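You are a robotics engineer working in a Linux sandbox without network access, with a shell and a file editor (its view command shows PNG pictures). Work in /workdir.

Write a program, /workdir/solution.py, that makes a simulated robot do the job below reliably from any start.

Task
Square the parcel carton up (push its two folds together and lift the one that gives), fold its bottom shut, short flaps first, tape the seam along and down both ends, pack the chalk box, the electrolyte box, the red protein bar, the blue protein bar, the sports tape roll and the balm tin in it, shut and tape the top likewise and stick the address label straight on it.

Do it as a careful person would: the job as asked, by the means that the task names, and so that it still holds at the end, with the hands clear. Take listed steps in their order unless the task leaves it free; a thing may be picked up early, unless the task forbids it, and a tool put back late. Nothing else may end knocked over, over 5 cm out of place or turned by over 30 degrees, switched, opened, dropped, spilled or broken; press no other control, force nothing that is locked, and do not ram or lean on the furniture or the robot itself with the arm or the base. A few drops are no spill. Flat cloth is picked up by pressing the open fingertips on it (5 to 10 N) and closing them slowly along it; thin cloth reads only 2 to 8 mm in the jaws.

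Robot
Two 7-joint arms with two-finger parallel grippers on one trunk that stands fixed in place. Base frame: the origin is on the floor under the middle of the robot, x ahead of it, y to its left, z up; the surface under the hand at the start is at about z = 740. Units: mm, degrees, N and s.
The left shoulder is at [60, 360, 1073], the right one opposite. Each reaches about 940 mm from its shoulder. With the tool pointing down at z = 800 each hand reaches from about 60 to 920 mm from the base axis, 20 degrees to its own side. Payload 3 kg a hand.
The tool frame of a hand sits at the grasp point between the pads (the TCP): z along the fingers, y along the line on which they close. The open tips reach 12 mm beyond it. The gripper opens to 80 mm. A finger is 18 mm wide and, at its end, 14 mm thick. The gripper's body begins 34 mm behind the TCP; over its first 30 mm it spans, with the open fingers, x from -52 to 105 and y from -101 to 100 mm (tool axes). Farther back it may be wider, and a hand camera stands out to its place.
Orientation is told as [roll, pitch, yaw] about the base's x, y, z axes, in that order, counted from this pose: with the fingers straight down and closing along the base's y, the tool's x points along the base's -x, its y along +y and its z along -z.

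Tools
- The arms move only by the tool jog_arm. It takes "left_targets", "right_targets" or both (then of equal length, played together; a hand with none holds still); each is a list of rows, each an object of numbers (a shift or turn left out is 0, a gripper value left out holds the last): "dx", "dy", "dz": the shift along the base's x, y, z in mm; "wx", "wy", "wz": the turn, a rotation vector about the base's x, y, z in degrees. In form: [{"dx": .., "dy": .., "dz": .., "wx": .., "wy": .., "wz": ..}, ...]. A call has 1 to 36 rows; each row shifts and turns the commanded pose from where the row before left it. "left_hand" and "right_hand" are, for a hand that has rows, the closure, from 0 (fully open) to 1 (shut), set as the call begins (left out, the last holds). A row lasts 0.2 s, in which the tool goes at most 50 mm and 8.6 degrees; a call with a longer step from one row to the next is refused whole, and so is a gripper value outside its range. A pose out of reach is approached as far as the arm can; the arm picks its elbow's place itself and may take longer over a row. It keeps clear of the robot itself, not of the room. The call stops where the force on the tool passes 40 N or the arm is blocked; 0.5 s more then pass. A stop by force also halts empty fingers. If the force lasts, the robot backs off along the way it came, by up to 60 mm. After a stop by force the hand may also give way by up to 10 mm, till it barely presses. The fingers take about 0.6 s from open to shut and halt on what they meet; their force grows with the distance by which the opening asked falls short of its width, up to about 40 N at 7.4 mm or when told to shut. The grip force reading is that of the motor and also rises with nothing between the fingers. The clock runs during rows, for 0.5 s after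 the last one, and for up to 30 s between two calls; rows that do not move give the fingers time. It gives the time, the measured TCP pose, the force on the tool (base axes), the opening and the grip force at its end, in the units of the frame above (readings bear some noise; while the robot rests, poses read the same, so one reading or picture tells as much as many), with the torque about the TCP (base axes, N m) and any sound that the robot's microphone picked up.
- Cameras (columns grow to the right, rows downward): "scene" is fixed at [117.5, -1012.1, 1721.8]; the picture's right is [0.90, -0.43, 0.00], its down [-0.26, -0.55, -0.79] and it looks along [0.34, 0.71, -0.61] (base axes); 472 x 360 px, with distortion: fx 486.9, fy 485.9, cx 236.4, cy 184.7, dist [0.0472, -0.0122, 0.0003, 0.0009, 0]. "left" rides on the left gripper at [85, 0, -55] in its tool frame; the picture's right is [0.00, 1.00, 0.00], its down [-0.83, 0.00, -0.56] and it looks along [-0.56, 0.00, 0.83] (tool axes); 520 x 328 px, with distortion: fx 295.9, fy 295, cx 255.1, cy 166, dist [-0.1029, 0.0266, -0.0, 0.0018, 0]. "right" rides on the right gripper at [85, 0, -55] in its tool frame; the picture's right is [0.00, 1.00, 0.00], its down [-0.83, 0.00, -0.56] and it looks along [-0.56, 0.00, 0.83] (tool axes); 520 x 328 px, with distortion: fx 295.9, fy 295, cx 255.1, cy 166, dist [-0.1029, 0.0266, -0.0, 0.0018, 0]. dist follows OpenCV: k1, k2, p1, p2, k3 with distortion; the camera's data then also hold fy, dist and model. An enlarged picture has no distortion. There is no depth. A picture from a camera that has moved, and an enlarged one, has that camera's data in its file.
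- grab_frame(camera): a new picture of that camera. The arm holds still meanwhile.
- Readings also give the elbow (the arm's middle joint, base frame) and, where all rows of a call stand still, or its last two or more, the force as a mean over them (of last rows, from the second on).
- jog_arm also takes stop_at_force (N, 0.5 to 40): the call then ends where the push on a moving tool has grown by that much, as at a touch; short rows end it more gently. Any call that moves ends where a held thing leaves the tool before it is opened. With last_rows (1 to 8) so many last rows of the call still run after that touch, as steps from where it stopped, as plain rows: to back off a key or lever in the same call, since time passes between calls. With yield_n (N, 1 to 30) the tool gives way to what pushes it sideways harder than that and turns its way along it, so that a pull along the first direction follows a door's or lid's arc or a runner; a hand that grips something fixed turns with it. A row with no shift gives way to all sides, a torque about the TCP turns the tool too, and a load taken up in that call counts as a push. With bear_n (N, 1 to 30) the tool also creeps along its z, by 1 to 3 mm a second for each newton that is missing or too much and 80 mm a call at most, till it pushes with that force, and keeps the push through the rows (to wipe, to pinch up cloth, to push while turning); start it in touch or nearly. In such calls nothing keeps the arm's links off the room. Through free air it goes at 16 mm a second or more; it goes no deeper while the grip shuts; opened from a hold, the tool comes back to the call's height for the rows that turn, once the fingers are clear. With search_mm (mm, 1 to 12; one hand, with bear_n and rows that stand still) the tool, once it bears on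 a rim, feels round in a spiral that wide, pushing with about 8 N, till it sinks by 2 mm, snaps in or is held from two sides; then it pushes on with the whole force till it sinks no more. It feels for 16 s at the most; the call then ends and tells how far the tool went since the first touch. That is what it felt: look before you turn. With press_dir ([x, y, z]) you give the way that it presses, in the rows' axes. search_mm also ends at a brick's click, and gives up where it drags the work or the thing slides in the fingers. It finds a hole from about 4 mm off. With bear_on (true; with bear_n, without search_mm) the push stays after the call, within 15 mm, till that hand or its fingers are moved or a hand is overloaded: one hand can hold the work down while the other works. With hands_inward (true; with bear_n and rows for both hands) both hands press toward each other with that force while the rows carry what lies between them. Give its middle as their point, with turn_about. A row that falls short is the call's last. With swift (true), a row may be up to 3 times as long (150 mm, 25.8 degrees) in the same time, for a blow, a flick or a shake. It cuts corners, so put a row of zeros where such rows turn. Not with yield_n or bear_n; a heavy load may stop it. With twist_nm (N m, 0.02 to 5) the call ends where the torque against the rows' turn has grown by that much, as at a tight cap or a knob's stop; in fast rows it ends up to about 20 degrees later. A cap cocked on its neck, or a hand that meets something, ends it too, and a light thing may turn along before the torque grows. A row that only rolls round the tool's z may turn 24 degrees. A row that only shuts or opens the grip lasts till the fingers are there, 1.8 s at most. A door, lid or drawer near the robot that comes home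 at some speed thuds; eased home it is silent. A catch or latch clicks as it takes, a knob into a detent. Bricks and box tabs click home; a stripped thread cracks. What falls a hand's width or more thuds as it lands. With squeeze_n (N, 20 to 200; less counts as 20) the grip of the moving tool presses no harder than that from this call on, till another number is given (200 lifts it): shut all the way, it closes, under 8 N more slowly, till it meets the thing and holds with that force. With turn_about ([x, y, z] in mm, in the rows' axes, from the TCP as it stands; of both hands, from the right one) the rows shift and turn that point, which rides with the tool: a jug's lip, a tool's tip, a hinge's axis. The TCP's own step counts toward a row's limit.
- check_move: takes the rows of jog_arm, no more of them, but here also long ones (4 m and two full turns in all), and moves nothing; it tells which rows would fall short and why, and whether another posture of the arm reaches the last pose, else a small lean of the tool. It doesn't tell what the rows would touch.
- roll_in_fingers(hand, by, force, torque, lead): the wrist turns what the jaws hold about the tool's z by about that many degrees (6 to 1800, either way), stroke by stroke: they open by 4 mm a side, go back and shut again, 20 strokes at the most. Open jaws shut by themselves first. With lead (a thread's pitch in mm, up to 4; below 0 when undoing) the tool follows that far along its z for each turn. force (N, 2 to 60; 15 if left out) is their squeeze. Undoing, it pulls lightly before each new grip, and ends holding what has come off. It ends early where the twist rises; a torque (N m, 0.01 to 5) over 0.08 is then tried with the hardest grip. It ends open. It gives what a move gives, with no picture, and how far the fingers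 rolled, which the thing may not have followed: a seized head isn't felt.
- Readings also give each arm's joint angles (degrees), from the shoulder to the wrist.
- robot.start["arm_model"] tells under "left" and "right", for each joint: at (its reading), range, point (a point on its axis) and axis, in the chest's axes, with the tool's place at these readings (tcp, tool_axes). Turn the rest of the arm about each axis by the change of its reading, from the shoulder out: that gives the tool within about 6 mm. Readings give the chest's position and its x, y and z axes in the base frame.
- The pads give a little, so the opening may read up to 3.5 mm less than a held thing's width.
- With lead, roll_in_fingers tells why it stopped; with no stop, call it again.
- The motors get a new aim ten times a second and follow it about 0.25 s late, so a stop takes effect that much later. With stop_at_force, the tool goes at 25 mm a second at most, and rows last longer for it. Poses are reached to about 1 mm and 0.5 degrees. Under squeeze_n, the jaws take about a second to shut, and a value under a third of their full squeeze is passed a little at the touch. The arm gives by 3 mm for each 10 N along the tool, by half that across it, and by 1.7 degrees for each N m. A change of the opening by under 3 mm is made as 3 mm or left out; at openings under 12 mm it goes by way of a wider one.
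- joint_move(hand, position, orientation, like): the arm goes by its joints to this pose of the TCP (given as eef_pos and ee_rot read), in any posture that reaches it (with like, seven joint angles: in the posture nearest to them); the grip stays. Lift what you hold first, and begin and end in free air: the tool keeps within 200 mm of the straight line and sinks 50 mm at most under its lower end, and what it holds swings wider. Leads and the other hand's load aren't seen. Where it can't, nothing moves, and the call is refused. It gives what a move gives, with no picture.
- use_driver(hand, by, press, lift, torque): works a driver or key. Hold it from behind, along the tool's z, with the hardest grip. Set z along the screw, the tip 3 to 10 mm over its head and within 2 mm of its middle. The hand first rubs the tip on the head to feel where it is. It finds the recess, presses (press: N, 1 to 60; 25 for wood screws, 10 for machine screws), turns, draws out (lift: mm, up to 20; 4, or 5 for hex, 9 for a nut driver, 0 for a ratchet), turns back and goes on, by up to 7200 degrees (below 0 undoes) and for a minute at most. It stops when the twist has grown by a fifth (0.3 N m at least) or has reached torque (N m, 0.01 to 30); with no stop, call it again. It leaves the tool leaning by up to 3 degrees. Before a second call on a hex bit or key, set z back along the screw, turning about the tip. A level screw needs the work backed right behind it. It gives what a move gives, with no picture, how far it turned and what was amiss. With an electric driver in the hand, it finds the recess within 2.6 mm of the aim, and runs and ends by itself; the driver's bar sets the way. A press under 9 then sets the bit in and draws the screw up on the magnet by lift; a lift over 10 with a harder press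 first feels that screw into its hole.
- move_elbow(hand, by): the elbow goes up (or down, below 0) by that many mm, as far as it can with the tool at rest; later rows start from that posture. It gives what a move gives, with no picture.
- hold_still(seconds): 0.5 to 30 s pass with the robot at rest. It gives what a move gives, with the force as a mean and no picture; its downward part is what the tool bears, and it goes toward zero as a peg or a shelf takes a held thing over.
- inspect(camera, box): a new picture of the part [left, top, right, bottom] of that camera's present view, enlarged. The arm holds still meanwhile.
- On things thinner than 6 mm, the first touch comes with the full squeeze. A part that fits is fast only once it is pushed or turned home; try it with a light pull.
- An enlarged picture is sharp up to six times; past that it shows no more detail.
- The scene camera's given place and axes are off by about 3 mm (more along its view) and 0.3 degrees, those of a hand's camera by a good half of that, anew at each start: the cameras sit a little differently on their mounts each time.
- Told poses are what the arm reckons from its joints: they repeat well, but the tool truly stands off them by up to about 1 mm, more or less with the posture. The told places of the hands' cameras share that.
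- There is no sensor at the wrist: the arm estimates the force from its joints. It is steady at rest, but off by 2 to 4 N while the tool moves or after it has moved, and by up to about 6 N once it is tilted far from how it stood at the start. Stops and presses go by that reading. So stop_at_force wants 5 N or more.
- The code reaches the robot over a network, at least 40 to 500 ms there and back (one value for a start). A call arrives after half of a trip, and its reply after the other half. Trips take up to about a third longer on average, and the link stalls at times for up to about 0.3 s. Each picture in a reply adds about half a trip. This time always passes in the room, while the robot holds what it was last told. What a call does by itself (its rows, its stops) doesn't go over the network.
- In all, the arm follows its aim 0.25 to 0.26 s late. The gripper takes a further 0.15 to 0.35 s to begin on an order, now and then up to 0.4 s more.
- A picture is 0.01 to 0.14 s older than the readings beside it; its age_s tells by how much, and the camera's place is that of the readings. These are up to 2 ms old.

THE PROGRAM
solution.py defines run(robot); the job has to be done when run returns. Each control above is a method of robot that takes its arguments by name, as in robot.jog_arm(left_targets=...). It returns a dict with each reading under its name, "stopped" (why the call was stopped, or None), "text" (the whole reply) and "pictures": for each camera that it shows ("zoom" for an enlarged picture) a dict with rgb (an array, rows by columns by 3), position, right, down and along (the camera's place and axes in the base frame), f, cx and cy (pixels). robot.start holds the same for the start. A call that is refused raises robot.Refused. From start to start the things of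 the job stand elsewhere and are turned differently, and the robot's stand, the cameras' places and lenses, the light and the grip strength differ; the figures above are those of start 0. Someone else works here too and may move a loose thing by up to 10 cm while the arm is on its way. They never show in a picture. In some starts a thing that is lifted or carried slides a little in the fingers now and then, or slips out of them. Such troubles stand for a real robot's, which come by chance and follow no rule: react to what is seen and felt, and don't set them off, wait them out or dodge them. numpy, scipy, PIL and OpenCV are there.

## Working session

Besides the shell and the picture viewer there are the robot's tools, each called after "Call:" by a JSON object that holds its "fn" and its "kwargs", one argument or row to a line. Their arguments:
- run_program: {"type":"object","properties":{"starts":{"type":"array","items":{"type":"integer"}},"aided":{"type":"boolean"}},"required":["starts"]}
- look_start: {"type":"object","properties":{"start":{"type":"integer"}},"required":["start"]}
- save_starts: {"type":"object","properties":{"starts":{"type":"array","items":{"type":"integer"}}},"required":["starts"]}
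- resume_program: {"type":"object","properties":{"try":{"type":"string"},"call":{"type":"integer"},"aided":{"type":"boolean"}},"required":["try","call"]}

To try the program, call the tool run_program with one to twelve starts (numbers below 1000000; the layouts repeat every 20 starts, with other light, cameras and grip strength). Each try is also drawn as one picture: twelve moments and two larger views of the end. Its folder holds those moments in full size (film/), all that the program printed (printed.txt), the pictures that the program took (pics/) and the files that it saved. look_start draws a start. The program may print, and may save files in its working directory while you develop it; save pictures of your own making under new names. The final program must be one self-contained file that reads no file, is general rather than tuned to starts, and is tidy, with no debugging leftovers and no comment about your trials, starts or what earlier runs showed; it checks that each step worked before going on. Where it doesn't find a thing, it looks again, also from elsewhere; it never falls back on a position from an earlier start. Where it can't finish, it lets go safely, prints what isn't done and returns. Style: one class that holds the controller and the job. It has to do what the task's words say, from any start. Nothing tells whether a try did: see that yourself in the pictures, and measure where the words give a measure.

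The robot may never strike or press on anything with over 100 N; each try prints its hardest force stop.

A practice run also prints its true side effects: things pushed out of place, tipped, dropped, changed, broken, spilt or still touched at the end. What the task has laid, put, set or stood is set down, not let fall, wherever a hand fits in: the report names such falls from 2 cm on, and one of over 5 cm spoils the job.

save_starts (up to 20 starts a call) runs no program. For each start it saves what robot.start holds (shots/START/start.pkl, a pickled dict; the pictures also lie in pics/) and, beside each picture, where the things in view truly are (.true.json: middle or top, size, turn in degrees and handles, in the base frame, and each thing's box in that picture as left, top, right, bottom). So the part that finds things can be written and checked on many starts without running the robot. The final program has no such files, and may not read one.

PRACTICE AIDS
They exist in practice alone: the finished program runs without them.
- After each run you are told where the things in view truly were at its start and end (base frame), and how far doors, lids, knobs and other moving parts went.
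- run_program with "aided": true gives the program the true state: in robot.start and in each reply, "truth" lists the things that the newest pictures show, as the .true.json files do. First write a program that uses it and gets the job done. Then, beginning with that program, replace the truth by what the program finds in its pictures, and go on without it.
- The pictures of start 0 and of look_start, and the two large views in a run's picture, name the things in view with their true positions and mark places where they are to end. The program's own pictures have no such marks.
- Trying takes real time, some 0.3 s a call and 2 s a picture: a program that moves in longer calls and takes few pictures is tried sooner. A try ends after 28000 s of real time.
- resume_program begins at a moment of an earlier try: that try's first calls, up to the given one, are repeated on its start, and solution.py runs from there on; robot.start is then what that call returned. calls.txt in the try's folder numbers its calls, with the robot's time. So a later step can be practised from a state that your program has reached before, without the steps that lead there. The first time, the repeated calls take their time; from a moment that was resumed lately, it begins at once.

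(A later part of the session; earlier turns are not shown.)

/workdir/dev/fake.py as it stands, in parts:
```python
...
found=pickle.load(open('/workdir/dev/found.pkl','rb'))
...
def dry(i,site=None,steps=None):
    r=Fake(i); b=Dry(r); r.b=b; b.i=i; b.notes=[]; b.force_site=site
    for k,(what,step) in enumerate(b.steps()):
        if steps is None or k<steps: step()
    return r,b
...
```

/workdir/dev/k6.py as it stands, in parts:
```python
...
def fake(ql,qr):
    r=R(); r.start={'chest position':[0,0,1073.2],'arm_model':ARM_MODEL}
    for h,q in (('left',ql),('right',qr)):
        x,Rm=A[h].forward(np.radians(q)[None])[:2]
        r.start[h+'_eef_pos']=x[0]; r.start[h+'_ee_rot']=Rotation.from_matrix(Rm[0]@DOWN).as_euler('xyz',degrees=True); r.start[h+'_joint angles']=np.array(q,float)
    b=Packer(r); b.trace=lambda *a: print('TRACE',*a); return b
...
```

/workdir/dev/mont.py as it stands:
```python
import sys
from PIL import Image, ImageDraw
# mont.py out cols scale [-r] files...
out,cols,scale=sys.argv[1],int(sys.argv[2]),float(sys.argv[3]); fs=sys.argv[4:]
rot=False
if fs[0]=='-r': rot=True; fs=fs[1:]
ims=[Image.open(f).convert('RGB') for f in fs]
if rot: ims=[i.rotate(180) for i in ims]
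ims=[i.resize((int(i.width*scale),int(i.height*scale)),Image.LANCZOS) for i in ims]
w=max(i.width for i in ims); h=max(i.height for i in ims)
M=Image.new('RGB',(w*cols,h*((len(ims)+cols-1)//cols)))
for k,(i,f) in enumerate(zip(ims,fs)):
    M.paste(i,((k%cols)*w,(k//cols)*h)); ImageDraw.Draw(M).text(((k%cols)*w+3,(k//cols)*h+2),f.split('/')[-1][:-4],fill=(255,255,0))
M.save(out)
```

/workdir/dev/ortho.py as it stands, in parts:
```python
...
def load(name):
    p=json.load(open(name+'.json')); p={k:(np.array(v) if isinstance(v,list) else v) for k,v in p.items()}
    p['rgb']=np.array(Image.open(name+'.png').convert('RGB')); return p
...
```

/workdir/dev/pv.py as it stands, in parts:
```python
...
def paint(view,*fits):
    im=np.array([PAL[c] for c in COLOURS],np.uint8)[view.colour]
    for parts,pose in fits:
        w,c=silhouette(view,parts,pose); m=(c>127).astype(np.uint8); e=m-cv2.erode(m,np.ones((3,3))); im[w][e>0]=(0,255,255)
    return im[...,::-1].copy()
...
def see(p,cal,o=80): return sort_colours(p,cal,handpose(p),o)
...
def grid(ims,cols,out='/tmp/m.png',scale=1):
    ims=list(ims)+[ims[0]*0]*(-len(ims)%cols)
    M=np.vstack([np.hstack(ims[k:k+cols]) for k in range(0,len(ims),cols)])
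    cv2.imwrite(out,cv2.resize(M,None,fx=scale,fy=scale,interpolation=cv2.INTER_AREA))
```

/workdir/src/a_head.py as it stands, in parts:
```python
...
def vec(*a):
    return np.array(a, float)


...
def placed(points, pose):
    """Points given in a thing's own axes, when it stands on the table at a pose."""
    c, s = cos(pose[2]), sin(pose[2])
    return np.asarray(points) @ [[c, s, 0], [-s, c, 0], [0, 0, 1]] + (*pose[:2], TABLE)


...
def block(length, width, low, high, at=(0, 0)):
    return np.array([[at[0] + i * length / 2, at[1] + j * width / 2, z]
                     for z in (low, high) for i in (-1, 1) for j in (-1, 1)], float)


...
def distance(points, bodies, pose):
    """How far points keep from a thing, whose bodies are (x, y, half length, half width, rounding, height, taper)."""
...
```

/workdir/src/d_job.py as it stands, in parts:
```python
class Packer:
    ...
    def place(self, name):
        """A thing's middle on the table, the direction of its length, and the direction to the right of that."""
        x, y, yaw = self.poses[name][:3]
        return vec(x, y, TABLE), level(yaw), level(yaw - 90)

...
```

```bash
cd /workdir && cut -c1-330 runs/083_start42/log.txt
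```

```text
== tape the bottom step 5 #161 t352
46   see SHUT189 q0.99 [578, -17, 116] err 0.7 -2.1 -0.6 
47   see tape gun q0.98 [637, -306, 2] err -0.2 0.2 0.2 
48   see tape gun q0.97 [637, -306, 2] err -0.2 0.5 0.3 
49 lifted aside 0 #177 t377  L [-1,0,13] o64.4 m38 R [0,-2,-4] o22.1 m32
[-145.3  -78.    12. ] meas -144.5 -77.7 Fs -3.8 Fz -6.1 T -0.07 o 22.1 g 20.9 t388.5 []
[-140.3  -78.    12. ] meas -139.5 -77.9 Fs -3.9 Fz -5.8 T 0.06 o 22.1 g 20.7 t389.7 []
[-135.3  -78.    12. ] meas -134.5 -78.1 Fs -4.0 Fz -5.3 T 0.05 o 22.1 g 21.4 t390.9 []
[-132.3  -78.    12. ] meas -134.2 -77.9 Fs -5.6 Fz -6.0 T -0.20 o 22.1 g 20.6 t391.9 []
[-129.3  -78.    12. ] meas -133.0 -79.4 Fs -7.4 Fz -5.0 T -0.43 o 22.1 g 21.1 t392.9 []
[-126.3  -78.    12. ] meas -131.0 -79.6 Fs -8.2 Fz -4.6 T -0.55 o 22.1 g 21.1 t393.9 []
[-123.3  -78.    12. ] meas -127.6 -79.2 Fs -7.9 Fz -5.7 T -0.63 o 22.4 g 21.2 t394.9 []
[-120.3  -78.    12. ] meas -125.0 -78.9 Fs -8.5 Fz -5.3 T -0.70 o 22.8 g 21.5 t395.9 []
[-115.3  -78.    12. ] meas -121.3 -79.3 Fs -8.2 Fz -5.6 T -0.54 o 23.1 g 20.7 t397.0 []
[-110.3  -78.    12. ] meas -116.8 -79.4 Fs -8.7 Fz -5.6 T -0.84 o 23.8 g 21.0 t398.2 []
[-105.3  -78.    12. ] meas -112.2 -79.6 Fs -9.4 Fz -5.4 T -0.83 o 24.4 g 20.6 t399.4 []
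[-100.3  -78.    12. ] meas -106.5 -79.4 Fs -9.2 Fz -5.3 T -0.84 o 25.1 g 20.9 t400.6 []
clock: 400.6
left_eef_pos: [539.8, 62.2, 943.4]
left_ee_rot: [0.3, -25.6, -62.8]
left_wrist_force: [-2.2, 0.7, 13.4]
left_ft_torque: [0.15, -0.05, -0.04]
left_opening: 64.4
left_grasp_force: 0.1
left_joint angles: [11.9, 8.3, 21.0, 136.3, 35.7, 16.5, -63.3]
left_elbow: [172.8, 306.0, 1375.1]
right_eef_pos: [654.8, -172.5, 1026.7]
right_ee_rot: [25.2, -64.0, 3.3]
right_wrist_force: [1.8, -9.4, -5.3]
right_ft_torque: [-0.44, -1.0, 0.47]
right_opening: 25.1
right_grasp_force: 20.9
right_joint angles: [-69.3, 78.1, 86.4, 127.5, -141.4, 28.4, 78.1]
right_elbow: [247.1, -620.9, 1133.0]
right joints allow a turn about the tool's z of: [50.0, -330.0]
chest position: [-0.0, -0.0, 1073.0]
chest axes: [[1.0, 0.0, 0.0002], [0.0, 1.0, 0.0002], [-0.0002, -0.0002, 1.0]]
[-100.3  -78.    12. ] meas -106.5 -79.4 Fs -9.1 Fz -5.2 T -0.81 o 25.1 g 20.8 t403.4 []
[-100.3  -78.    12. ] meas -106.4 -79.3 Fs -9.0 Fz -5.1 T -0.79 o 25.1 g 20.6 t406.2 []
[-100.3  -78.    12. ] meas -106.4 -79.3 Fs -9.0 Fz -5.1 T -0.78 o 25.1 g 21.1 t409.0 []
[-100.3  -70.    12. ] meas -105.8 -72.2 Fs -8.1 Fz -6.1 T -0.65 o 25.1 g 21.0 t410.2 []
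[-100.3  -62.    12. ] meas -105.5 -63.6 Fs -8.6 Fz -5.5 T -0.67 o 25.1 g 20.8 t411.4 []
[-100.3  -54.    12. ] meas -105.2 -56.0 Fs -7.5 Fz -6.1 T -0.74 o 25.1 g 21.0 t412.6 []
[-105.3  -46.    12. ] meas -106.4 -45.8 Fs -5.7 Fz -5.7 T -0.29 o 25.1 g 21.4 t413.8 []
[-110.3  -38.    12. ] meas -111.3 -38.1 Fs -4.7 Fz -5.0 T -0.13 o 24.4 g 20.8 t415.0 []
[-115.3  -30.    12. ] meas -115.6 -30.0 Fs -5.3 Fz -4.9 T -0.22 o 24.1 g 21.0 t416.2 []
[-120.3  -22.    12. ] meas -121.2 -21.8 Fs -5.3 Fz -6.2 T -0.15 o 23.4 g 20.8 t417.4 []
[-125.3  -14.    12. ] meas -125.2 -13.9 Fs -5.0 Fz -5.4 T -0.13 o 22.8 g 21.1 t418.5 []
[-109.3   12.    12. ] meas -115.2 13.5 Fs -11.3 Fz 2.1 T -0.54 o 23.1 g 21.1 t421.7 ['rip']
[-109.3   11.    12. ] meas -114.8 13.6 Fs -12.0 Fz 4.6 T -0.51 o 23.1 g 21.0 t422.8 []
[-109.3   10.    12. ] meas -114.8 13.6 Fs -13.0 Fz 8.2 T -0.60 o 23.1 g 20.8 t423.7 []
[-109.3    9.    12. ] meas -114.6 13.7 Fs -13.7 Fz 10.4 T -0.60 o 23.1 g 20.5 t424.7 []
[-109.3    8.    12. ] meas -114.6 13.7 Fs -13.8 Fz 12.9 T -0.57 o 23.1 g 21.1 t425.7 []
[-109.3    7.    12. ] meas -114.8 13.4 Fs -14.8 Fz 15.9 T -0.49 o 23.1 g 21.4 t426.7 []
[-90.   7.  12.] meas -97.2 16.5 Fs -12.0 Fz 8.7 T -0.85 o 25.1 g 20.6 t427.9 []
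clock: 427.9
left_eef_pos: [539.5, 62.2, 943.4]
left_ee_rot: [0.3, -25.6, -62.8]
left_wrist_force: [-1.6, 0.2, 12.7]
left_ft_torque: [0.11, -0.07, -0.09]
left_opening: 64.4
left_grasp_force: 0.1
left_joint angles: [11.9, 8.3, 21.0, 136.3, 35.7, 16.5, -63.3]
left_elbow: [172.8, 306.0, 1375.1]
right_e
[-70.   7.  12.] meas -78.0 18.0 Fs -10.7 Fz 8.0 T -1.07 o 27.7 g 20.9 t429.1 []
clock: 429.1
left_eef_pos: [539.5, 62.2, 943.4]
left_ee_rot: [0.3, -25.6, -62.8]
left_wrist_force: [-1.7, 0.6, 12.7]
left_ft_torque: [0.16, -0.08, -0.05]
left_opening: 64.4
left_grasp_force: 0.1
left_joint angles: [11.9, 8.3, 21.0, 136.3, 35.7, 16.5, -63.3]
left_elbow: [172.8, 306.0, 1375.1]
right_e
[-50.   7.  12.] meas -59.1 19.3 Fs -11.8 Fz 6.0 T -1.46 o 30.7 g 20.8 t430.3 []
clock: 430.3
left_eef_pos: [539.4, 62.1, 943.4]
left_ee_rot: [0.3, -25.6, -62.8]
left_wrist_force: [-2.3, 0.4, 13.1]
left_ft_torque: [0.15, -0.09, -0.08]
left_opening: 64.4
left_grasp_force: 0.1
left_joint angles: [11.9, 8.3, 21.0, 136.3, 35.7, 16.5, -63.3]
left_elbow: [172.8, 306.0, 1375.1]
right_e
[-50.  60.  12.] meas -48.4 70.5 Fs -4.0 Fz -7.2 T 0.02 o 22.1 g 20.9 t432.3 []
[-200.  100.   12.] meas -198.1 111.3 Fs -3.8 Fz -5.3 T -0.02 o 22.1 g 21.3 t434.7 ['snap']
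50 x #215 t435  L [-2,2,13] o64.4 m38 R [0,-4,-5] o22.1 m31
end t435 cpu 2
```

```bash
cd /workdir
for s in 40 44 48; do echo "=== $s"; awk '/== turn/{p=1} p' runs/082_start$s/log.txt | cut -c1-170 | sed 's/ T\[[^]]*\]//; s/ R \[.*m[0-9]*//' | grep -v "^  *right\|OPEN105" | awk '/pack the red/{n++} {print}' | head -62 | tail -50 ; done
```

```text
=== 40
88   see chalk box q0.97 [690, 191, 89] err -1.1 0.4 -0.4 
89   see chalk box q0.89 [690, 191, 89] err -0.8 0.1 -0.2 
90 room 27 #348 t692  L [2,-1,0] o76.4 m60
92 inhand 0.79 [-4.2  5.  -1. ] #358 t710 [624, 58, 793] -62.0 90  L [0,-2,-1] o49.7 m60
93 in True 5.9 #361 t722 [626, 58, 792] -63.0 90  L [0,-3,0] o49.5 m59
94   inside chalk box [(-336, 189), (275, 126), (-18, 42)] ('true', 0, 47, 20, -1, 0)
== pack the electrolyte box step 8 #367 t732
96   see electrolyte box q0.94 [544, 333, 51] err 0.7 -1.5 0.3 
97   see electrolyte box q0.99 [541, 331, 51] err -1.5 -3.3 0.0 
98   see electrolyte box q0.96 [543, 333, 51] err -0.3 -1.2 -0.1 
99 room 44 #376 t744  L [-1,-2,-1] o72.5 m32
101 inhand 0.99 [ 1.8 -0.4 -1. ] #388 t764 [626, 58, 792] -63.0 90  L [-1,-1,0] o45.2 m68
102 in False 0.4 #391 t776 [628, 59, 792] -63.0 90  L [-1,-2,1] o45.2 m60
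103   inside electrolyte box [(13, -13), (-21, -16)] ('true', 0, -38, 17, 0, 1)
== pack the red protein bar step 9 #397 t790
105   see red protein bar q0.82 [552, -283, 164] err -153.8 -582.8 -28.5 
106   see red protein bar q0.86 [564, -270, 163] err -141.8 -570.4 -29.6 
107   see red protein bar q0.82 [574, -272, 164] err -131.5 -572.3 -29.4 
108   see red protein bar q0.81 [570, -272, 164] err -135.7 -572.0 -28.8 
109   see red protein bar q0.95 [551, -266, 164] err -155.4 -565.6 -29.3 
110   see red protein bar q0.94 [530, -260, 164] err -175.7 -559.9 -29.0 
111   see red protein bar q0.74 [525, -259, 164] err -180.8 -558.6 -29.3 
112 room 19 #417 t813  L [1,-2,-1] o58.2 m42
TROUBLE pack:1301 pick:1343 lift:721 Trouble('the red protein bar is not in the fingers')
113 trouble #420 t819 [629, 59, 792] -63.0 90  L [0,-1,0] o22.0 m37
     left [526, -259, 758] [56, 62, -3, 71, -8, 37, 45]
114   see red protein bar q0.68 [507, -288, 131] err -199.4 -587.8 28.4 
115   see red protein bar q0.82 [533, -263, 161] err -173.3 -562.9 -32.4 
116   see red protein bar q0.80 [542, -263, 164] err -164.0 -562.5 -29.0 
117   see red protein bar q0.81 [551, -265, 164] err -155.2 -565.2 -28.8 
118   see red protein bar q0.81 [560, -268, 164] err -146.5 -568.2 -28.6 
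119   see red protein bar q0.82 [568, -271, 164] err -138.2 -570.5 -29.1 
TROUBLE pack:1301 pick:1335 Trouble('the red protein bar does not stay in one place')
120 trouble #442 t849 [629, 59, 792] -63.0 90  L [-1,-2,-1] o58.0 m44
     left [560, -268, 888] [54, 55, -2, 64, -7, 52, 41]
121   see red protein bar q0.69 [508, -289, 131] err -198.0 -588.7 28.0 
122   see red protein bar q0.81 [536, -264, 161] err -169.7 -564.0 -32.2 
123   see red protein bar q0.81 [546, -264, 164] err -159.6 -563.7 -28.8 
124   see red protein bar q0.81 [555, -267, 164] err -150.5 -567.3 -28.9 
125   see red protein bar q0.82 [565, -270, 164] err -141.1 -570.3 -29.1 
126   see red protein bar q0.84 [574, -273, 164] err -131.8 -572.6 -28.9 
TROUBLE pack:1301 pick:1335 Trouble('the red protein bar does not stay in one place')
127 trouble #466 t883 [629, 59, 792] -63.0 90  L [-2,-2,0] o58.0 m43
     left [565, -270, 887] [54, 56, -3, 62, -6, 52, 40]
128   see red protein bar q0.72 [506, -288, 132] err -200.0 -588.2 28.6 
129   see red protein bar q0.81 [533, -263, 161] err -172.5 -563.3 -32.5 
130   see red protein bar q0.80 [544, -263, 164] err -161.9 -563.0 -28.9 
131   see red protein bar q0.81 [553, -266, 164] err -152.7 -566.3 -28.7 
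132   see red protein bar q0.81 [563, -269, 164] err -143.1 -569.3 -29.2 
133   see red protein bar q0.83 [573, -272, 163] err -133.4 -572.1 -29.6 
=== 44
79   inside chalk box [(-300, 173), (-56, 227)] ('true', 443, 234, 17, 32, 0)
80   see chalk box q0.88 [517, 475, -30] err -1.8 0.3 -0.3 
81   see chalk box q0.81 [518, 475, -30] err -1.4 -0.3 -0.5 
82 room 31 #312 t546  L [0,-1,1] o76.3 m30
84 inhand 0.82 [-5.9 -6.1 -6.6] #322 t560 [594, 12, 795] -63.0 91  L [0,-1,0] o49.3 m54
85 in False 0.0 #325 t572 [595, 13, 795] -63.0 91  L [1,0,0] o49.3 m50
86   inside chalk box [(-306, 157), (-90, 218), (14, 41)] ('true', 0, 47, 20, 0, 0)
== pack the electrolyte box step 8 #331 t581
88   see electrolyte box q0.00 None  FAIL
89   inside electrolyte box [] ('true', 328, 292, 13, -36, 0)
90   see electrolyte box q0.99 [626, 398, 81] err -0.4 -3.5 0.0 
91   see electrolyte box q0.96 [626, 401, 81] err 0.1 -0.8 -0.1 
92 room 27 #342 t592  L [1,0,0] o72.5 m36
94 inhand 0.99 [ 2.  -1.2 -1.7] #352 t608 [596, 14, 792] -63.0 89  L [1,-1,-1] o44.9 m67
95 in False 0.9 #355 t619 [597, 14, 793] -63.0 89  L [-2,-1,2] o44.9 m60
96   inside electrolyte box [(-16, -35), (18, -23)] ('true', 0, -38, 18, 0, 2)
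== pack the red protein bar step 9 #361 t631
98   see red protein bar q0.83 [507, -338, 164]  
      plan left room -31 [ 507. -338.  887.]
99   see red protein bar q0.84 [520, -324, 164]  
      plan left room -13 [ 521. -324.  887.]
100   see red protein bar q0.85 [529, -328, 163]  
101   see red protein bar q0.84 [531, -328, 161]  
102   see red protein bar q0.97 [512, -324, 163]  
103   see red protein bar q0.97 [495, -316, 163]  
104   see red protein bar q0.89 [481, -313, 162]  
105   see red protein bar q0.94 [496, -318, 163]  
106   see red protein bar q0.90 [482, -313, 163]  
TROUBLE pack:1301 pick:1335 Trouble('the red protein bar does not stay in one place')
107 trouble #385 t652 [597, 14, 792] -63.0 89  L [-1,-1,0] o58.0 m34
     left [496, -318, 796] [60, 65, -3, 59, -8, 47, 47]
108   see red protein bar q0.74 [472, -334, 155] err -98.1 -573.1 -13.3 
109   see red protein bar q0.81 [492, -315, 161]  
110   see red protein bar q0.82 [502, -318, 163]  
111   see red protein bar q0.82 [512, -322, 163]  
112   see red protein bar q0.83 [522, -325, 163]  
113   see red protein bar q0.86 [531, -328, 162]  
TROUBLE pack:1301 pick:1335 Trouble('the red protein bar does not stay in one place')
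114 trouble #409 t678 [597, 14, 792] -63.0 89  L [-1,-1,0] o58.0 m36
     left [522, -325, 887] [60, 63, -5, 49, -4, 59, 43]
115   see red protein bar q0.74 [473, -335, 155] err -96.9 -574.1 -13.1 
116   see red protein bar q0.82 [495, -317, 162]  
117   see red protein bar q0.82 [504, -319, 163]  
118   see red protein bar q0.82 [514, -322, 163]  
119   see red protein bar q0.83 [523, -326, 163]  
120   see red protein bar q0.85 [532, -328, 162]  
TROUBLE pack:1301 pick:1335 Trouble('the red protein bar does not stay in one place')
121 trouble #433 t705 [597, 14, 792] -63.0 89  L [-1,-1,-1] o58.0 m35
     left [524, -326, 886] [60, 64, -5, 47, -4, 60, 42]
122   see red protein bar q0.73 [472, -334, 153] err -97.6 -572.9 -14.7 
=== 48
74   inside chalk box [(-296, 213), (326, 129)] ('true', 439, 201, 17, -22, 0)
75   see chalk box q0.00 None  FAIL
76   see chalk box q0.93 [560, 460, 5] err -1.2 -0.4 0.0 
77   see chalk box q0.00 [542, 298, 22] err -18.8 -162.0 16.8 FAIL
78   see chalk box q0.92 [560, 460, 5] err -1.1 -0.3 -0.2 
79 room 32 #289 t576  L [2,0,3] o76.3 m37
81 inhand 0.89 [ 0.6 -1.6  0.7] #299 t591 [659, 15, 792] -63.0 90  L [1,0,0] o49.4 m59
82 in False 0.4 #302 t602 [667, 17, 792] -64.0 90  L [1,-2,-1] o49.6 m55
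83   inside chalk box [(15, 32), (-20, 38)] ('true', 0, 50, 21, 0, 0)
== pack the electrolyte box step 8 #308 t613
85   see electrolyte box q0.00 None  FAIL
86   inside electrolyte box [] ('true', 234, 269, 13, -31, 0)
87   see electrolyte box q0.99 [719, 310, -5] err -3.1 0.5 0.2 
88   see electrolyte box q0.95 [721, 309, -5] err -0.6 0.3 0.5 
89 room 33 #319 t626  L [1,1,2] o71.5 m54
91 inhand 0.98 [-6.4 -3.   0.8] #331 t644 [667, 17, 792] -64.0 90  L [2,-1,1] o44.7 m80
92 in True 4.0 #334 t656 [670, 18, 792] -63.0 90  L [2,0,0] o44.7 m56
93   inside electrolyte box [(-16, -12)] ('true', 0, -38, 17, 0, 0)
== pack the red protein bar step 9 #340 t670
95   see red protein bar q0.90 [546, 340, 24] err -3.4 -1.5 0.6 
96   see red protein bar q0.98 [545, 338, 23] err -4.0 -2.8 0.4 
97   see red protein bar q0.84 [548, 339, 23] err -1.5 -1.7 -0.1 
98 room 25 #349 t682  L [2,0,1] o57.8 m29
100 inhand 0.74 [ 3.5 -0.1 -0.1] #361 t702 [670, 18, 792] -63.0 90  L [2,0,1] o31.6 m79
101 in False 0.9 #364 t713 [675, 21, 792] -63.0 90  L [2,-1,0] o31.6 m57
102   inside red protein bar [(-266, -143), (-313, -27), (0, -33)] ('true', 0, -38, 39, 0, 0)
== pack the blue protein bar step 10 #370 t726
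104   see blue protein bar q0.00 None  FAIL
105   inside blue protein bar [] ('true', 66, 285, 9, -17, 0)
106   see blue protein bar q0.95 [820, 178, 99] err -1.8 6.7 0.1 
107   see blue protein bar q0.84 [821, 174, 99] err -0.7 3.2 -0.2 
108 room -6 #381 t741  L [2,0,1] o57.6 m37
   STOPPED #385 jog_arm stopped in row 7 (left hand): the held thing left the tool; the commanded pose is now the measured one
TROUBLE pack:1301 pick:1343 lift:724 _move2:1532 Trouble('stopped in row 7 (left hand): the held thing left the tool; the commanded pose is now the measured one')
109 trouble #386 t751 [675, 21, 792] -63.0 90  L [1,0,1] o23.6 m47 thud
     left [821, 173, 908] [10, 52, 3, 65, 10, 60, -75]
110   see blue protein bar q0.67 [822, 176, 98] err -2.1 5.4 0.3 
111   see blue protein bar q0.95 [823, 177, 98] err -1.0 6.2 -0.3 
112   see blue protein bar q0.85 [824, 175, 97] err 0.1 4.0 -0.5 
113 room -8 #401 t774  L [2,2,1] o58.3 m36
115 inhand 0.77 [-0.8 -4.5  1. ] #411 t789 [675, 21, 792] -63.0 90  L [2,-1,0] o31.6 m79
116 in False -0.1 #414 t799 [679, 23, 792] -63.0 90  L [2,0,2] o31.6 m59
117   inside blue protein bar [] ('true', 0, -39, 58, 0, 0)
TROUBLE Trouble('it is not to be seen in the carton')
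118 trouble #421 t812 [679, 23, 792] -63.0 90  L [2,0,0] o47.5 m56
     left [623, -5, 1099] [26, 37, -2, 62, 25, 101, 52]
119   inside blue protein bar [] ('true', 0, -39, 58, 0, 0)
120   see blue protein bar q0.00 None  FAIL
121   see blue protein bar q0.00 [738, 835, 0] err 170.6 868.4 -27.2 FAIL
122   see blue protein bar q0.00 None  FAIL
```

```bash
cd /workdir && python3 dev/mont.py /tmp/m.png 4 0.9 runs/082_start48/s077_chalk.png runs/082_start48/s117_inside.png runs/082_start42/s144_inside.png runs/082_start42/s139_balm.png; cut -c1-200 runs/082_start53/log.txt | sed 's/ T\[[^]]*\]//' | sed -n 12,60p
```

```text
12 site [480. -35.] room 17 reach 3 #10 t10  L [0,0,0] o80.0 m53 R [5,0,1] o80.0 m75
== make room step 1 #10 t10
14   see tape gun q0.99 [530, -289, 2] err 1.3 0.7 0.1 
15   see tape gun q0.96 [529, -290, 2] err -0.2 0.3 0.1 
16 lifted aside 0 #22 t36  L [0,0,0] o80.0 m53 R [2,3,-6] o22.0 m14
17 spot 8 30 #22 t36  L [0,0,0] o80.0 m53 R [2,3,-6] o22.0 m14
18 aside tape gun [ 740. -340.    2.] #32 t54 kw=178 L [-1,-1,0] o80.0 m53 R [1,2,0] o52.0 m48
19   see electrolyte box q0.99 [612, -73, 124] err 2.8 -1.7 0.9 
20   see electrolyte box q0.97 [610, -72, 124] err 1.2 -0.8 1.4 
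21 room 20 #40 t68  L [-1,-1,-2] o72.0 m33 R [3,0,0] o52.0 m48
22 spot 30 30 #44 t77  L [1,1,-2] o45.1 m32 R [2,0,0] o52.0 m48
23 aside electrolyte box [600. 260. 124.] #52 t91  L [1,1,-1] o75.1 m20 R [2,2,-2] o52.0 m48
== open the carton step 2 #52 t91
25   see FLAT q0.99 [399, -24, -85] err 0.8 1.8 0.4 
26   see FLAT q0.97 [397, -24, -85] err -1.3 1.5 0.5 
27 squeezed #70 t120 [392, 60, 742] -85.0 0 kw=178 L [-6,37,8] o64.2 m23 R [4,-36,7] o5.4 m26
28 open #72 t127 [403, -68, 751] -85.0 3 kw=93 lw=87 rw=87 L [-2,-1,0] o64.1 m36 R [2,-4,0] o5.4 m20
29 back #75 t156 [395, 11, 742] -85.0 0 kw=134 lw=46 rw=46 L [0,-1,0] o64.1 m27 R [4,1,2] o5.4 m19
30   see LYING q0.99 [403, -60, -84, 34] 148 
== square it step 3 #87 t177
32   see LYING q0.99 [404, -57, -84, 34] 148 32 32 
33 left pinched #97 t195 kw=140 lw=40 rw=40 L [0,-1,1] o3.4 m6 R [2,-1,1] o5.4 m36
TROUBLE square_up:907 stand_up:999 _move2:1532 Trouble("left hand out of reach, approached as far as the arm can: row 6 (row 6: the arm would meet the robot's body; short by 8.0 mm and 2.0 degrees)")
34 trouble #99 t198 [386, -31, 787] -82.0 11 kw=124 lw=56 rw=56 L [0,-1,0] o3.4 m16 R [2,-1,-1] o5.4 m36
     left [314, -99, 948] [-18, -83, 100, 148, -20, 5, 28]
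     right [371, -336, 1232] [10, -48, -9, 138, 6, 84, -66]
35   see LYING q0.98 [204, -99, -99, 34] 145 35 35 
   refused joint_move it found no way there; nothing moved
   refused joint_move it found no way there; nothing moved
   refused joint_move it found no way there; nothing moved
   refused joint_move it found no way there; nothing moved
TROUBLE square_up:907 stand_up:993 swing:681 _tj2:1537 turn_joints:694 _tj2:1537 turn_joints:695 _tj2:1537 turn_joints:695 _tj2:1537 Trouble('it found no way there; nothing moved')
36 trouble #118 t224 kw=145 lw=35 rw=35 L [1,-1,2] o79.8 m29 R [2,0,0] o24.4 m35
     left [154, -103, 1004] [2, -37, 99, 145, -72, 58, 57]
     right [370, -336, 1232] [10, -49, -9, 138, 6, 84, -67]
   refused joint_move it found no way there; nothing moved
   refused joint_move it found no way there; nothing moved
   refused joint_move it found no way there; nothing moved
   refused joint_move it found no way there; nothing moved
TROUBLE square_up:907 stand_up:993 swing:681 _tj2:1537 turn_joints:695 _tj2:1537 turn_joints:695 _tj2:1537 turn_joints:694 _tj2:1537 Trouble('it found no way there; nothing moved')
37 trouble #133 t243 kw=146 lw=34 rw=34 L [-1,0,-1] o79.8 m40 R [0,0,1] o24.4 m36
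     left [171, -58, 1120] [11, -44, 80, 134, -33, 74, 18]
     right [370, -336, 1232] [10, -49, -9, 138, 6, 84, -67]
   refused joint_move it found no way there; nothing moved
   refused joint_move it found no way there; nothing moved
   refused joint_move it found no way there; nothing moved
   refused joint_move it found no way there; nothing moved
TROUBLE square_up:907 stand_up:993 swing:681 _tj2:1537 turn_joints:695 _tj2:1537 turn_joints:695 _tj2:1537 turn_joints:694 _tj2:1537 Trouble('it found no way there; nothing moved')
38 trouble #146 t260 kw=146 lw=34 rw=34 L [-1,0,0] o79.8 m39 R [2,0,0] o24.4 m36
```

View /tmp/m.png

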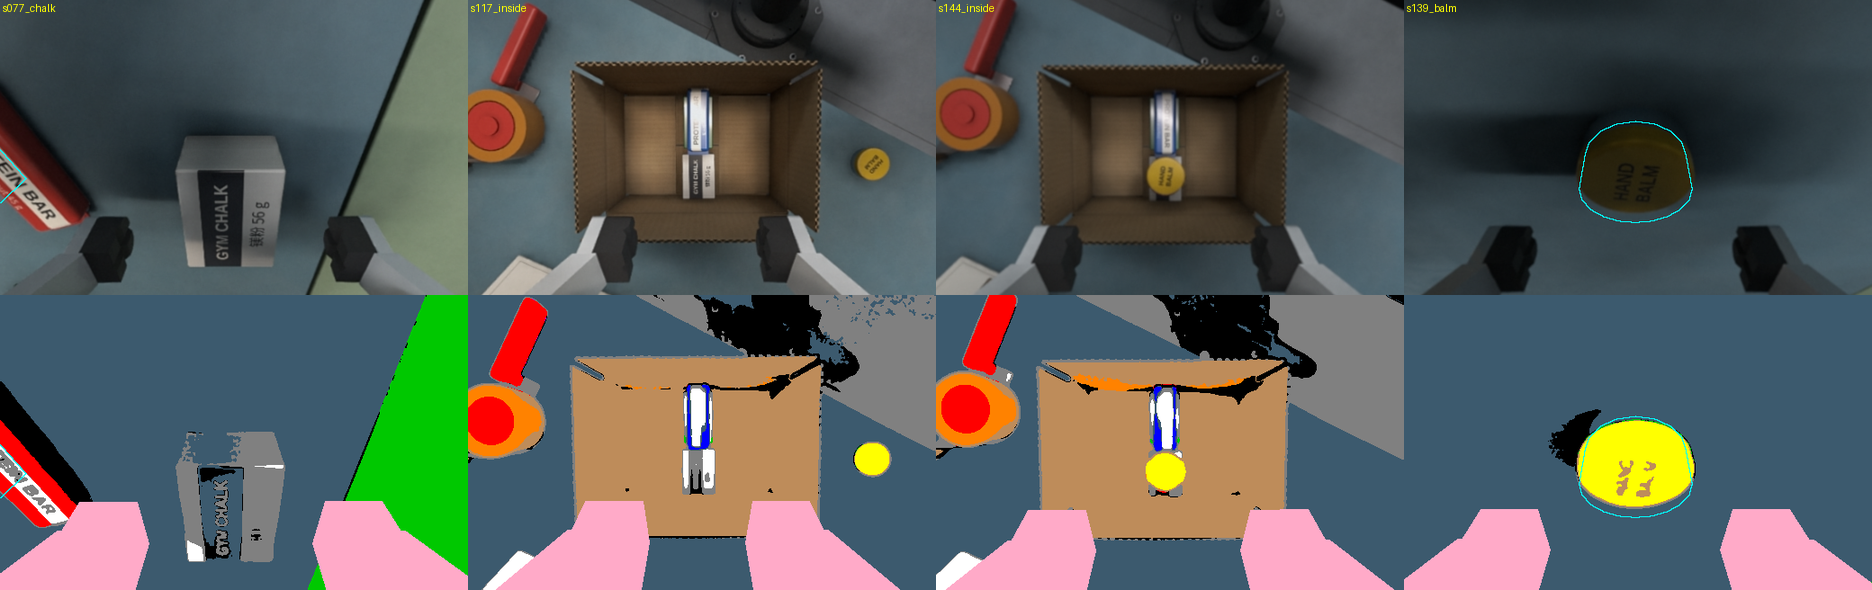

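```bash
cd /workdir && cat dev/fake.py; cat dev/all.sh; cat dev/pv.py | head -40; python3 - <<'E'
import pickle,numpy as np
F=pickle.load(open('dev/found.pkl','rb'))
for k in sorted(F):
    P=F[k]
    print(k,{n[:5]:[int(round(x)) for x in p[:3]] for n,p in P.items() if n in('carton','tape gun','leaflet','label')})
E
```

```text
"""kinematic dry run: fake.py layouts... ; prints per step the least joint room and the least hand clearance"""
import sys,glob,pickle,inspect,time,collections; sys.path.insert(0,'/workdir/dev')
for f in sorted(glob.glob('/workdir/src/[a-y]_*.py')): exec(compile(open(f).read(),f,'exec'))
import lays
found=pickle.load(open('/workdir/dev/found.pkl','rb'))
BARE=pickle.load(open('/workdir/dev/bare.pkl','rb'))
class Fake:
    class Refused(Exception): pass
    def __init__(s,i):
        s.start=pickle.load(open(f'/workdir/shots/{i}/start.pkl','rb')); s.t=0; s.calls=0
        ch=np.array(s.start['chest position'],float); s.arms={h:read_arm(s.start['arm_model'][h],ch) for h in HANDS}
        s.q={h:np.radians(s.start[h+'_joint angles']) for h in HANDS}; s.o=dict(left=80,right=80); s.low={}
        s.P={h:tuple(v[0] for v in forward(s.arms[h],s.q[h][None])[:2]) for h in HANDS}; s.start.update(s.rep())
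    def rep(s):
        r=dict(clock=s.t,stopped=None,text=' rip'); s.calls+=1
        for h in HANDS:
            r[h+'_eef_pos']=s.P[h][0]; r[h+'_ee_rot']=Rotation.from_matrix(s.P[h][1]@DOWN).as_euler('xyz',degrees=True); r[h+'_opening']=s.o[h]; r[h+'_joint angles']=np.degrees(s.q[h]); r[h+'_wrist_force']=np.zeros(3)
        return r
    def where(s):
        fr=[f.function for f in inspect.stack(0)]
        return [f for f in fr if f in vars(Packer) and f not in('move','nudge','set_jaws','swing','turn_joints','run','sightings','attempt','lift')]
    def note(s,key,v):
        s.low[key]=min(s.low.get(key,1e9),v)
    def check(s,h,w):
        b=s.b; o=HANDS[h=='left']; tcp,R=s.P[h]; pts=tcp+b.outline(h)@R.T
        if w in('open_tube',): pts=pts[:-18]
        for n,p in b.poses.items():
            if n!='carton': s.note((w,h[0],n),distance(pts,b.things[n].bodies,p).min())
        sk=skeleton(s.arms[h],s.q[h][None])[0]
        if 'leaflet' in b.poses: s.note((w,h[0],'leaflet/arm'),distance(sk[:22],b.things['leaflet'].bodies,b.poses['leaflet']).min()-55)
        s.note((w,h[0],'table/arm'),sk[10:22,2].min()-TABLE-55)
    def jog_arm(s,**k):
        W=s.where(); w=W[0]
        for h in HANDS:
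            if h+'_hand' in k:
                o=80*(1-k[h+'_hand'])
                if o==0: o={'stand_up':3.3,'true_up':3.3,'fold_long':3.3,'take_gun':22,'take_label':.2}.get(w,0)
                if o==0 and w=='pick': o=ITEMS[s.b.item].width-1
                s.o[h]=o
        n=len(k.get('left_targets') or k['right_targets']); assert 1<=n<=36
        for j in range(n):
            for h in HANDS:
                if h+'_targets' not in k: continue
                r=k[h+'_targets'][j]; d=vec(r['dx'],r['dy'],r['dz']); t=vec(r['wx'],r['wy'],r['wz']); assert np.linalg.norm(d)<=50 and np.linalg.norm(t)<=8.6,(w,d,t)
                if not (d.any() or abs(t).max()>1e-6): continue
                s.P[h]=s.P[h][0]+d,Rotation.from_rotvec(t,degrees=True).as_matrix()@s.P[h][1]
                o=HANDS[h=='left']; q,room=solve(s.arms[h],s.P[h],s.q[h][None],4,skeleton(s.arms[o],s.q[o][None])[0]); s.q[h]=q[0]
                s.note((w,h[0],'JOINT'),solve(s.arms[h],s.P[h],q,0,np.full((1,3),1e4))[1][0]); s.note((w,h[0],'ARMS'),room[0] if room[0]<solve(s.arms[h],s.P[h],q,0,np.full((1,3),1e4))[1][0] else 99); s.check(h,w)
        s.t+=n*.2+.8; return s.rep()
    def joint_move(s,hand,position,orientation,like):
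        w=s.where()[0]; q0=s.q[hand]
        for q in np.linspace(q0,np.radians(like),12):
            s.q[hand]=q; s.P[hand]=tuple(v[0] for v in forward(s.arms[hand],q[None])[:2]); s.check(hand,w+'~')
        s.t+=1+np.degrees(abs(q-q0).max())/40; return s.rep()
    def hold_still(s,seconds): s.t+=seconds; return s.rep()
class Dry(Packer):
    def trace(s,tag,cam=None):
        if tag.startswith(('site','swing','aside','spot')): s.notes.append(tag+('' if tag[1]!='w' else ':'+s.robot.where()[1]))
    def planned(s,h,room,path): pass
    def look(s,h): return None
    def sight(s,name,views,rigid=1): return True
    def check_tape(s,top): s.park(*HANDS)
    def pick(s,name): s.item=name; Packer.pick(s,name)
    def inside(s,*a): pass
    def trouble(s): raise
    def lies_inside(s,name):
        Packer.lies_inside(s,name); return True
    def watch(s):
        if s.things['carton'] is STANDING_TUBE and s.poses['carton'][3]>80: s.poses['carton'][3]=88
        return Packer.watch(s)
    def survey(s):
        F=found[s.i]; T=lays.truth(s.i)
        s.poses={'carton':vec(*F['flat']),'tape gun':vec(*F['gun']),'label':vec(*F['label']),'leaflet':vec(*F['leaflet']),**{n:vec(*T[n]['centre'][:2],T[n]['yaw']) for n in ITEMS}}
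        for spots in SURVEY: s.move(**{h: viewpoint(vec(*spot, TABLE), X, np.interp(spot[0], [450, 900], [5, 25]), 560) for h, spot in zip(HANDS, spots)})
        s.corners=np.percentile(BARE[s.i][:,:2],[1,99],axis=0); s.choose_site()
        if s.force_site is not None: s.site=vec(*s.force_site,TABLE)
Packer.trace=Packer.planned=None
fit=lambda v,t,g,r=0:(1,np.array(g,float)); share=lambda *a:1; patches=lambda *a:[]; carried=lambda *a:None
def dry(i,site=None,steps=None):
    r=Fake(i); b=Dry(r); r.b=b; b.i=i; b.notes=[]; b.force_site=site
    for k,(what,step) in enumerate(b.steps()):
        if steps is None or k<steps: step()
    return r,b
if __name__=='__main__':
    for i in map(int,sys.argv[1:]):
        t0=time.time(); r,b=dry(i)
        bad=[f'{w}.{h}.{n.split()[0] if "/" not in n else n}={v:.0f}' for (w,h,n),v in r.low.items() if v<(9 if n=='JOINT' else 2 if n=='ARMS' else 0) and not (w=='open_tube' and n=='tape gun' and v>-4) and not (w in('pick',) and n in ITEMS) and not (w=='take_gun' and n=='tape gun') and not (w=='take_label' and n=='label') and not (w=='fold_long' and n=='ARMS' and v>-6)]
        print(i,*b.notes,'t%.0f calls %d cpu%.0f'%(r.t,r.calls,time.time()-t0),'\n    ',*bad,flush=True)
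#!/bin/bash
cd /workdir; export OMP_NUM_THREADS=1; python3 dev/fake.py 0 1 2 3 4 5 6 7 8 9 > /tmp/f1.txt 2>&1 & python3 dev/fake.py 10 11 12 13 14 15 16 17 18 19 > /tmp/f2.txt 2>&1; wait; cat /tmp/f1.txt /tmp/f2.txt | sed 's/ t[0-9]* calls.*//' | paste - - | tr -s ' \t' ' '
import sys,time,glob; sys.path.insert(0,'/workdir/dev')
for f in sorted(glob.glob('/workdir/src/[a-c]_*.py')): exec(open(f).read())
import lays
from lays import truth, rundir
from ortho import load
PAL=dict(table=(60,90,110),grey=(128,128,128),card=(190,140,90),red=(255,0,0),green=(0,200,0),blue=(0,0,255),purple=(170,0,220),yellow=(255,255,0),orange=(255,130,0),white=(255,255,255),black=(0,0,0),hidden=(255,170,200))
def paint(view,*fits):
    im=np.array([PAL[c] for c in COLOURS],np.uint8)[view.colour]
    for parts,pose in fits:
        w,c=silhouette(view,parts,pose); m=(c>127).astype(np.uint8); e=m-cv2.erode(m,np.ones((3,3))); im[w][e>0]=(0,255,255)
    return im[...,::-1].copy()
def handpose(p):
    R=np.column_stack([p['right'],p['down'],p['along']])@np.array([[0,1,0],[-0.8290,0,-0.5592],[-0.5592,0,0.8290]]); return p['position']-R@CAMERA,R
def see(p,cal,o=80): return sort_colours(p,cal,handpose(p),o)
def survey(i):
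    P={n:load(rundir(i)+'/'+n) for n in ('items','tools','flat')+(('back',) if i>=10 else ())}
    cl,cr=calibrate([P['items']]),calibrate([p for n,p in P.items() if n!='items'])
    return {n:see(p,cl if n=='items' else cr) for n,p in P.items()}
def grid(ims,cols,out='/tmp/m.png',scale=1):
    ims=list(ims)+[ims[0]*0]*(-len(ims)%cols)
    M=np.vstack([np.hstack(ims[k:k+cols]) for k in range(0,len(ims),cols)])
    cv2.imwrite(out,cv2.resize(M,None,fx=scale,fy=scale,interpolation=cv2.INTER_AREA))
0 {'label': [666, -467, 15], 'leafl': [996, -50, 0]}
1 {'label': [663, -540, -10], 'leafl': [919, -65, 0]}
2 {'label': [712, -465, 0], 'leafl': [996, -50, 0]}
3 {'label': [642, -513, 4], 'leafl': [878, -144, 6]}
4 {'label': [562, -467, 0], 'leafl': [857, -25, 0]}
5 {'label': [636, -517, -17], 'leafl': [996, -50, 0]}
6 {'label': [512, -466, 0], 'leafl': [807, -25, 0]}
7 {'label': [459, -407, -4], 'leafl': [788, 82, 0]}
8 {'label': [793, -468, -3], 'leafl': [996, -50, 0]}
9 {'label': [511, -418, 0], 'leafl': [807, 25, 0]}
10 {'label': [664, -517, 0], 'leafl': [960, -79, 0]}
11 {'label': [574, -621, 22], 'leafl': [908, -73, 5]}
12 {'label': [778, -460, -32], 'leafl': [987, -91, 3]}
13 {'label': [549, -470, 3], 'leafl': [807, -25, 0]}
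14 {'label': [562, -395, 20], 'leafl': [914, 96, -3]}
15 {'label': [546, -512, -21], 'leafl': [983, -105, 0]}
16 {'label': [566, -467, 0], 'leafl': [857, -25, 0]}
17 {'label': [646, -465, 17], 'leafl': [866, 47, 1]}
18 {'label': [694, -510, -18], 'leafl': [935, -73, -1]}
19 {'label': [657, -492, 4], 'leafl': [839, -98, -2]}
```

```bash
cd /workdir && cat > /tmp/l.py <<'E'
import sys; sys.argv=['x']; exec(open('/workdir/dev/fake.py').read().split("if __name__")[0])
for i in range(20):
    r,b=dry(i,steps=2)
    c,e,near=b.place('carton')
    # room for the flat carton shifted in +x
    pts=np.vstack([block(l,w,0,0) for l in (440,220,0) for w in (271,135)])
    out=[]
    for dx in (0,40,80,120,160):
        p=b.poses['carton']+vec(dx,0,0); P=placed(pts,p)
        g={n:distance(P,b.things[n].bodies,q).min() for n,q in b.poses.items() if n!='carton'}; n=min(g,key=g.get); out.append('%s%d'%(n[:4],g[n]))
    print(i,b.poses['carton'].round(),'site',b.site[:2],'gun',b.poses['tape gun'].round(),'edge',b.corners[0,0],out)
E
python3 /tmp/l.py
```

```text
0 [537.  22. -72.] site [545.  20.] gun [ 629. -262.  -17.] edge 390.0 ['tape4', 'chal-7', 'chal-2', 'tape0', 'tape-8']
1 [547. -81. -90.] site [515. -60.] gun [ 532. -361.  -13.] edge 332.1 ['red 9', 'blue-4', 'tape4', 'blue0', 'leaf-20']
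2 [637. -21. -90.] site [580. -10.] gun [ 636. -304.    2.] edge 440.0 ['chal-7', 'chal13', 'chal-1', 'tape2', 'leaf-33']
3 [615. -62. -81.] site [520. -40.] gun [ 588. -330.   -6.] edge 340.0 ['tape0', 'leaf-30', 'leaf-70', 'leaf-93', 'leaf-81']
4 [485. -24. -90.] site [520. -20.] gun [ 600. -320.  -28.] edge 280.0 ['red 0', 'tape11', 'tape26', 'red 7', 'leaf-19']
5 [613. -58. -96.] site [580. -25.] gun [ 687. -351.    0.] edge 440.0 ['tape-2', 'red 5', 'tape6', 'leaf10', 'leaf-19']
6 [435. -22. -90.] site [480. -35.] gun [ 700. -340.    2.] edge 270.0 ['blue32', 'blue1', 'chal-19', 'blue5', 'leaf-20']
7 [461.  25. -87.] site [485. -30.] gun [ 700. -400.   29.] edge 270.0 ['chal9', 'chal-9', 'chal0', 'leaf-28', 'leaf-63']
8 [ 620.  -51. -117.] site [580. -20.] gun [ 680. -315.    0.] edge 440.0 ['tape13', 'tape-22', 'tape-47', 'leaf-60', 'leaf-80']
9 [436.  27. -90.] site [480. -35.] gun [ 720. -280.    2.] edge 270.0 ['blue28', 'blue10', 'chal0', 'chal0', 'leaf-20']
10 [587. -72. -90.] site [530. -40.] gun [ 587. -356.    2.] edge 390.0 ['tape9', 'chal-15', 'chal-17', 'chal-20', 'leaf-19']
11 [ 515. -137.  -77.] site [505. -35.] gun [ 518. -439.    1.] edge 340.0 ['chal18', 'chal-17', 'chal-4', 'blue-14', 'leaf-8']
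12 [602. -47. -80.] site [580. -20.] gun [ 684. -296.    4.] edge 440.0 ['tape-19', 'tape-11', 'tape10', 'tape-28', 'tape-36']
13 [399. -26. -84.] site [480. -35.] gun [ 740. -340.    2.] edge 290.0 ['balm48', 'elec46', 'elec12', 'elec22', 'leaf-4']
14 [514.  46. -74.] site [520. -20.] gun [ 400. -260.  -66.] edge 270.0 ['tape33', 'elec10', 'elec-19', 'elec-14', 'leaf-22']
15 [ 597. -102.  -58.] site [530. -20.] gun [ 675. -355.    4.] edge 390.0 ['tape1', 'tape-31', 'leaf-21', 'leaf-61', 'leaf-90']
16 [491. -23. -90.] site [520. -20.] gun [ 600. -320.  -28.] edge 290.0 ['tape31', 'tape11', 'tape27', 'leaf14', 'leaf-25']
17 [532.  11. -93.] site [530.   5.] gun [ 609. -278.    6.] edge 390.0 ['tape-4', 'tape0', 'tape3', 'leaf-33', 'leaf-64']
18 [543.  58. -83.] site [530. -20.] gun [ 620. -360.    7.] edge 390.0 ['spor21', 'elec11', 'chal-12', 'elec-11', 'leaf-26']
19 [550.  25. -79.] site [490. -25.] gun [ 549. -327.   -4.] edge 290.0 ['leaf13', 'leaf-26', 'leaf-66', 'leaf-85', 'leaf-79']
```

```bash
cd /workdir && cat > /tmp/g.py <<'E'
exec(open('/workdir/dev/pv.py').read()); import pickle
ims=[];raw=[]
for f in sorted(glob.glob('runs/082_start*/t0[4-6]*_inhand.png'))[:6]:
    d=f.rsplit('/',1)[0]; S=pickle.load(open(d+'/state5.pkl','rb')); p=load(f[:-4]); v=see(p,S['cameras']['right'],22)
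    ims.append(paint(v)); raw.append(p['rgb'][...,::-1]); print(f)
grid(raw+ims,6,scale=.6)
E
python3 /tmp/g.py
```

```text
runs/082_start40/t049_inhand.png
runs/082_start40/t064_inhand.png
runs/082_start42/t049_inhand.png
runs/082_start44/t055_inhand.png
runs/082_start47/t056_inhand.png
runs/082_start48/t049_inhand.png
```

View /tmp/m.png

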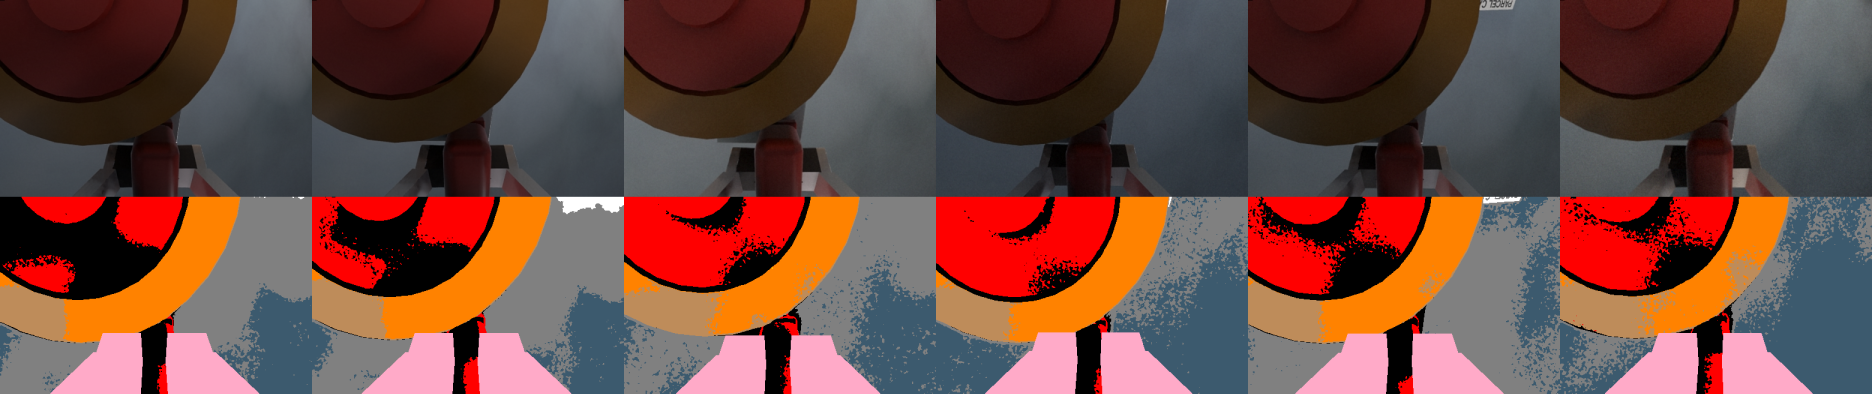

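```bash
cd /workdir && R=runs/082_start42; python3 dev/mont.py /tmp/m.png 3 1.0 $R/t175_label.png $R/t176_peeled.png $R/t178_over.png $R/t179_press.png $R/t180_end.png $R/t161_inhand.png
```

```text
(no output)
```

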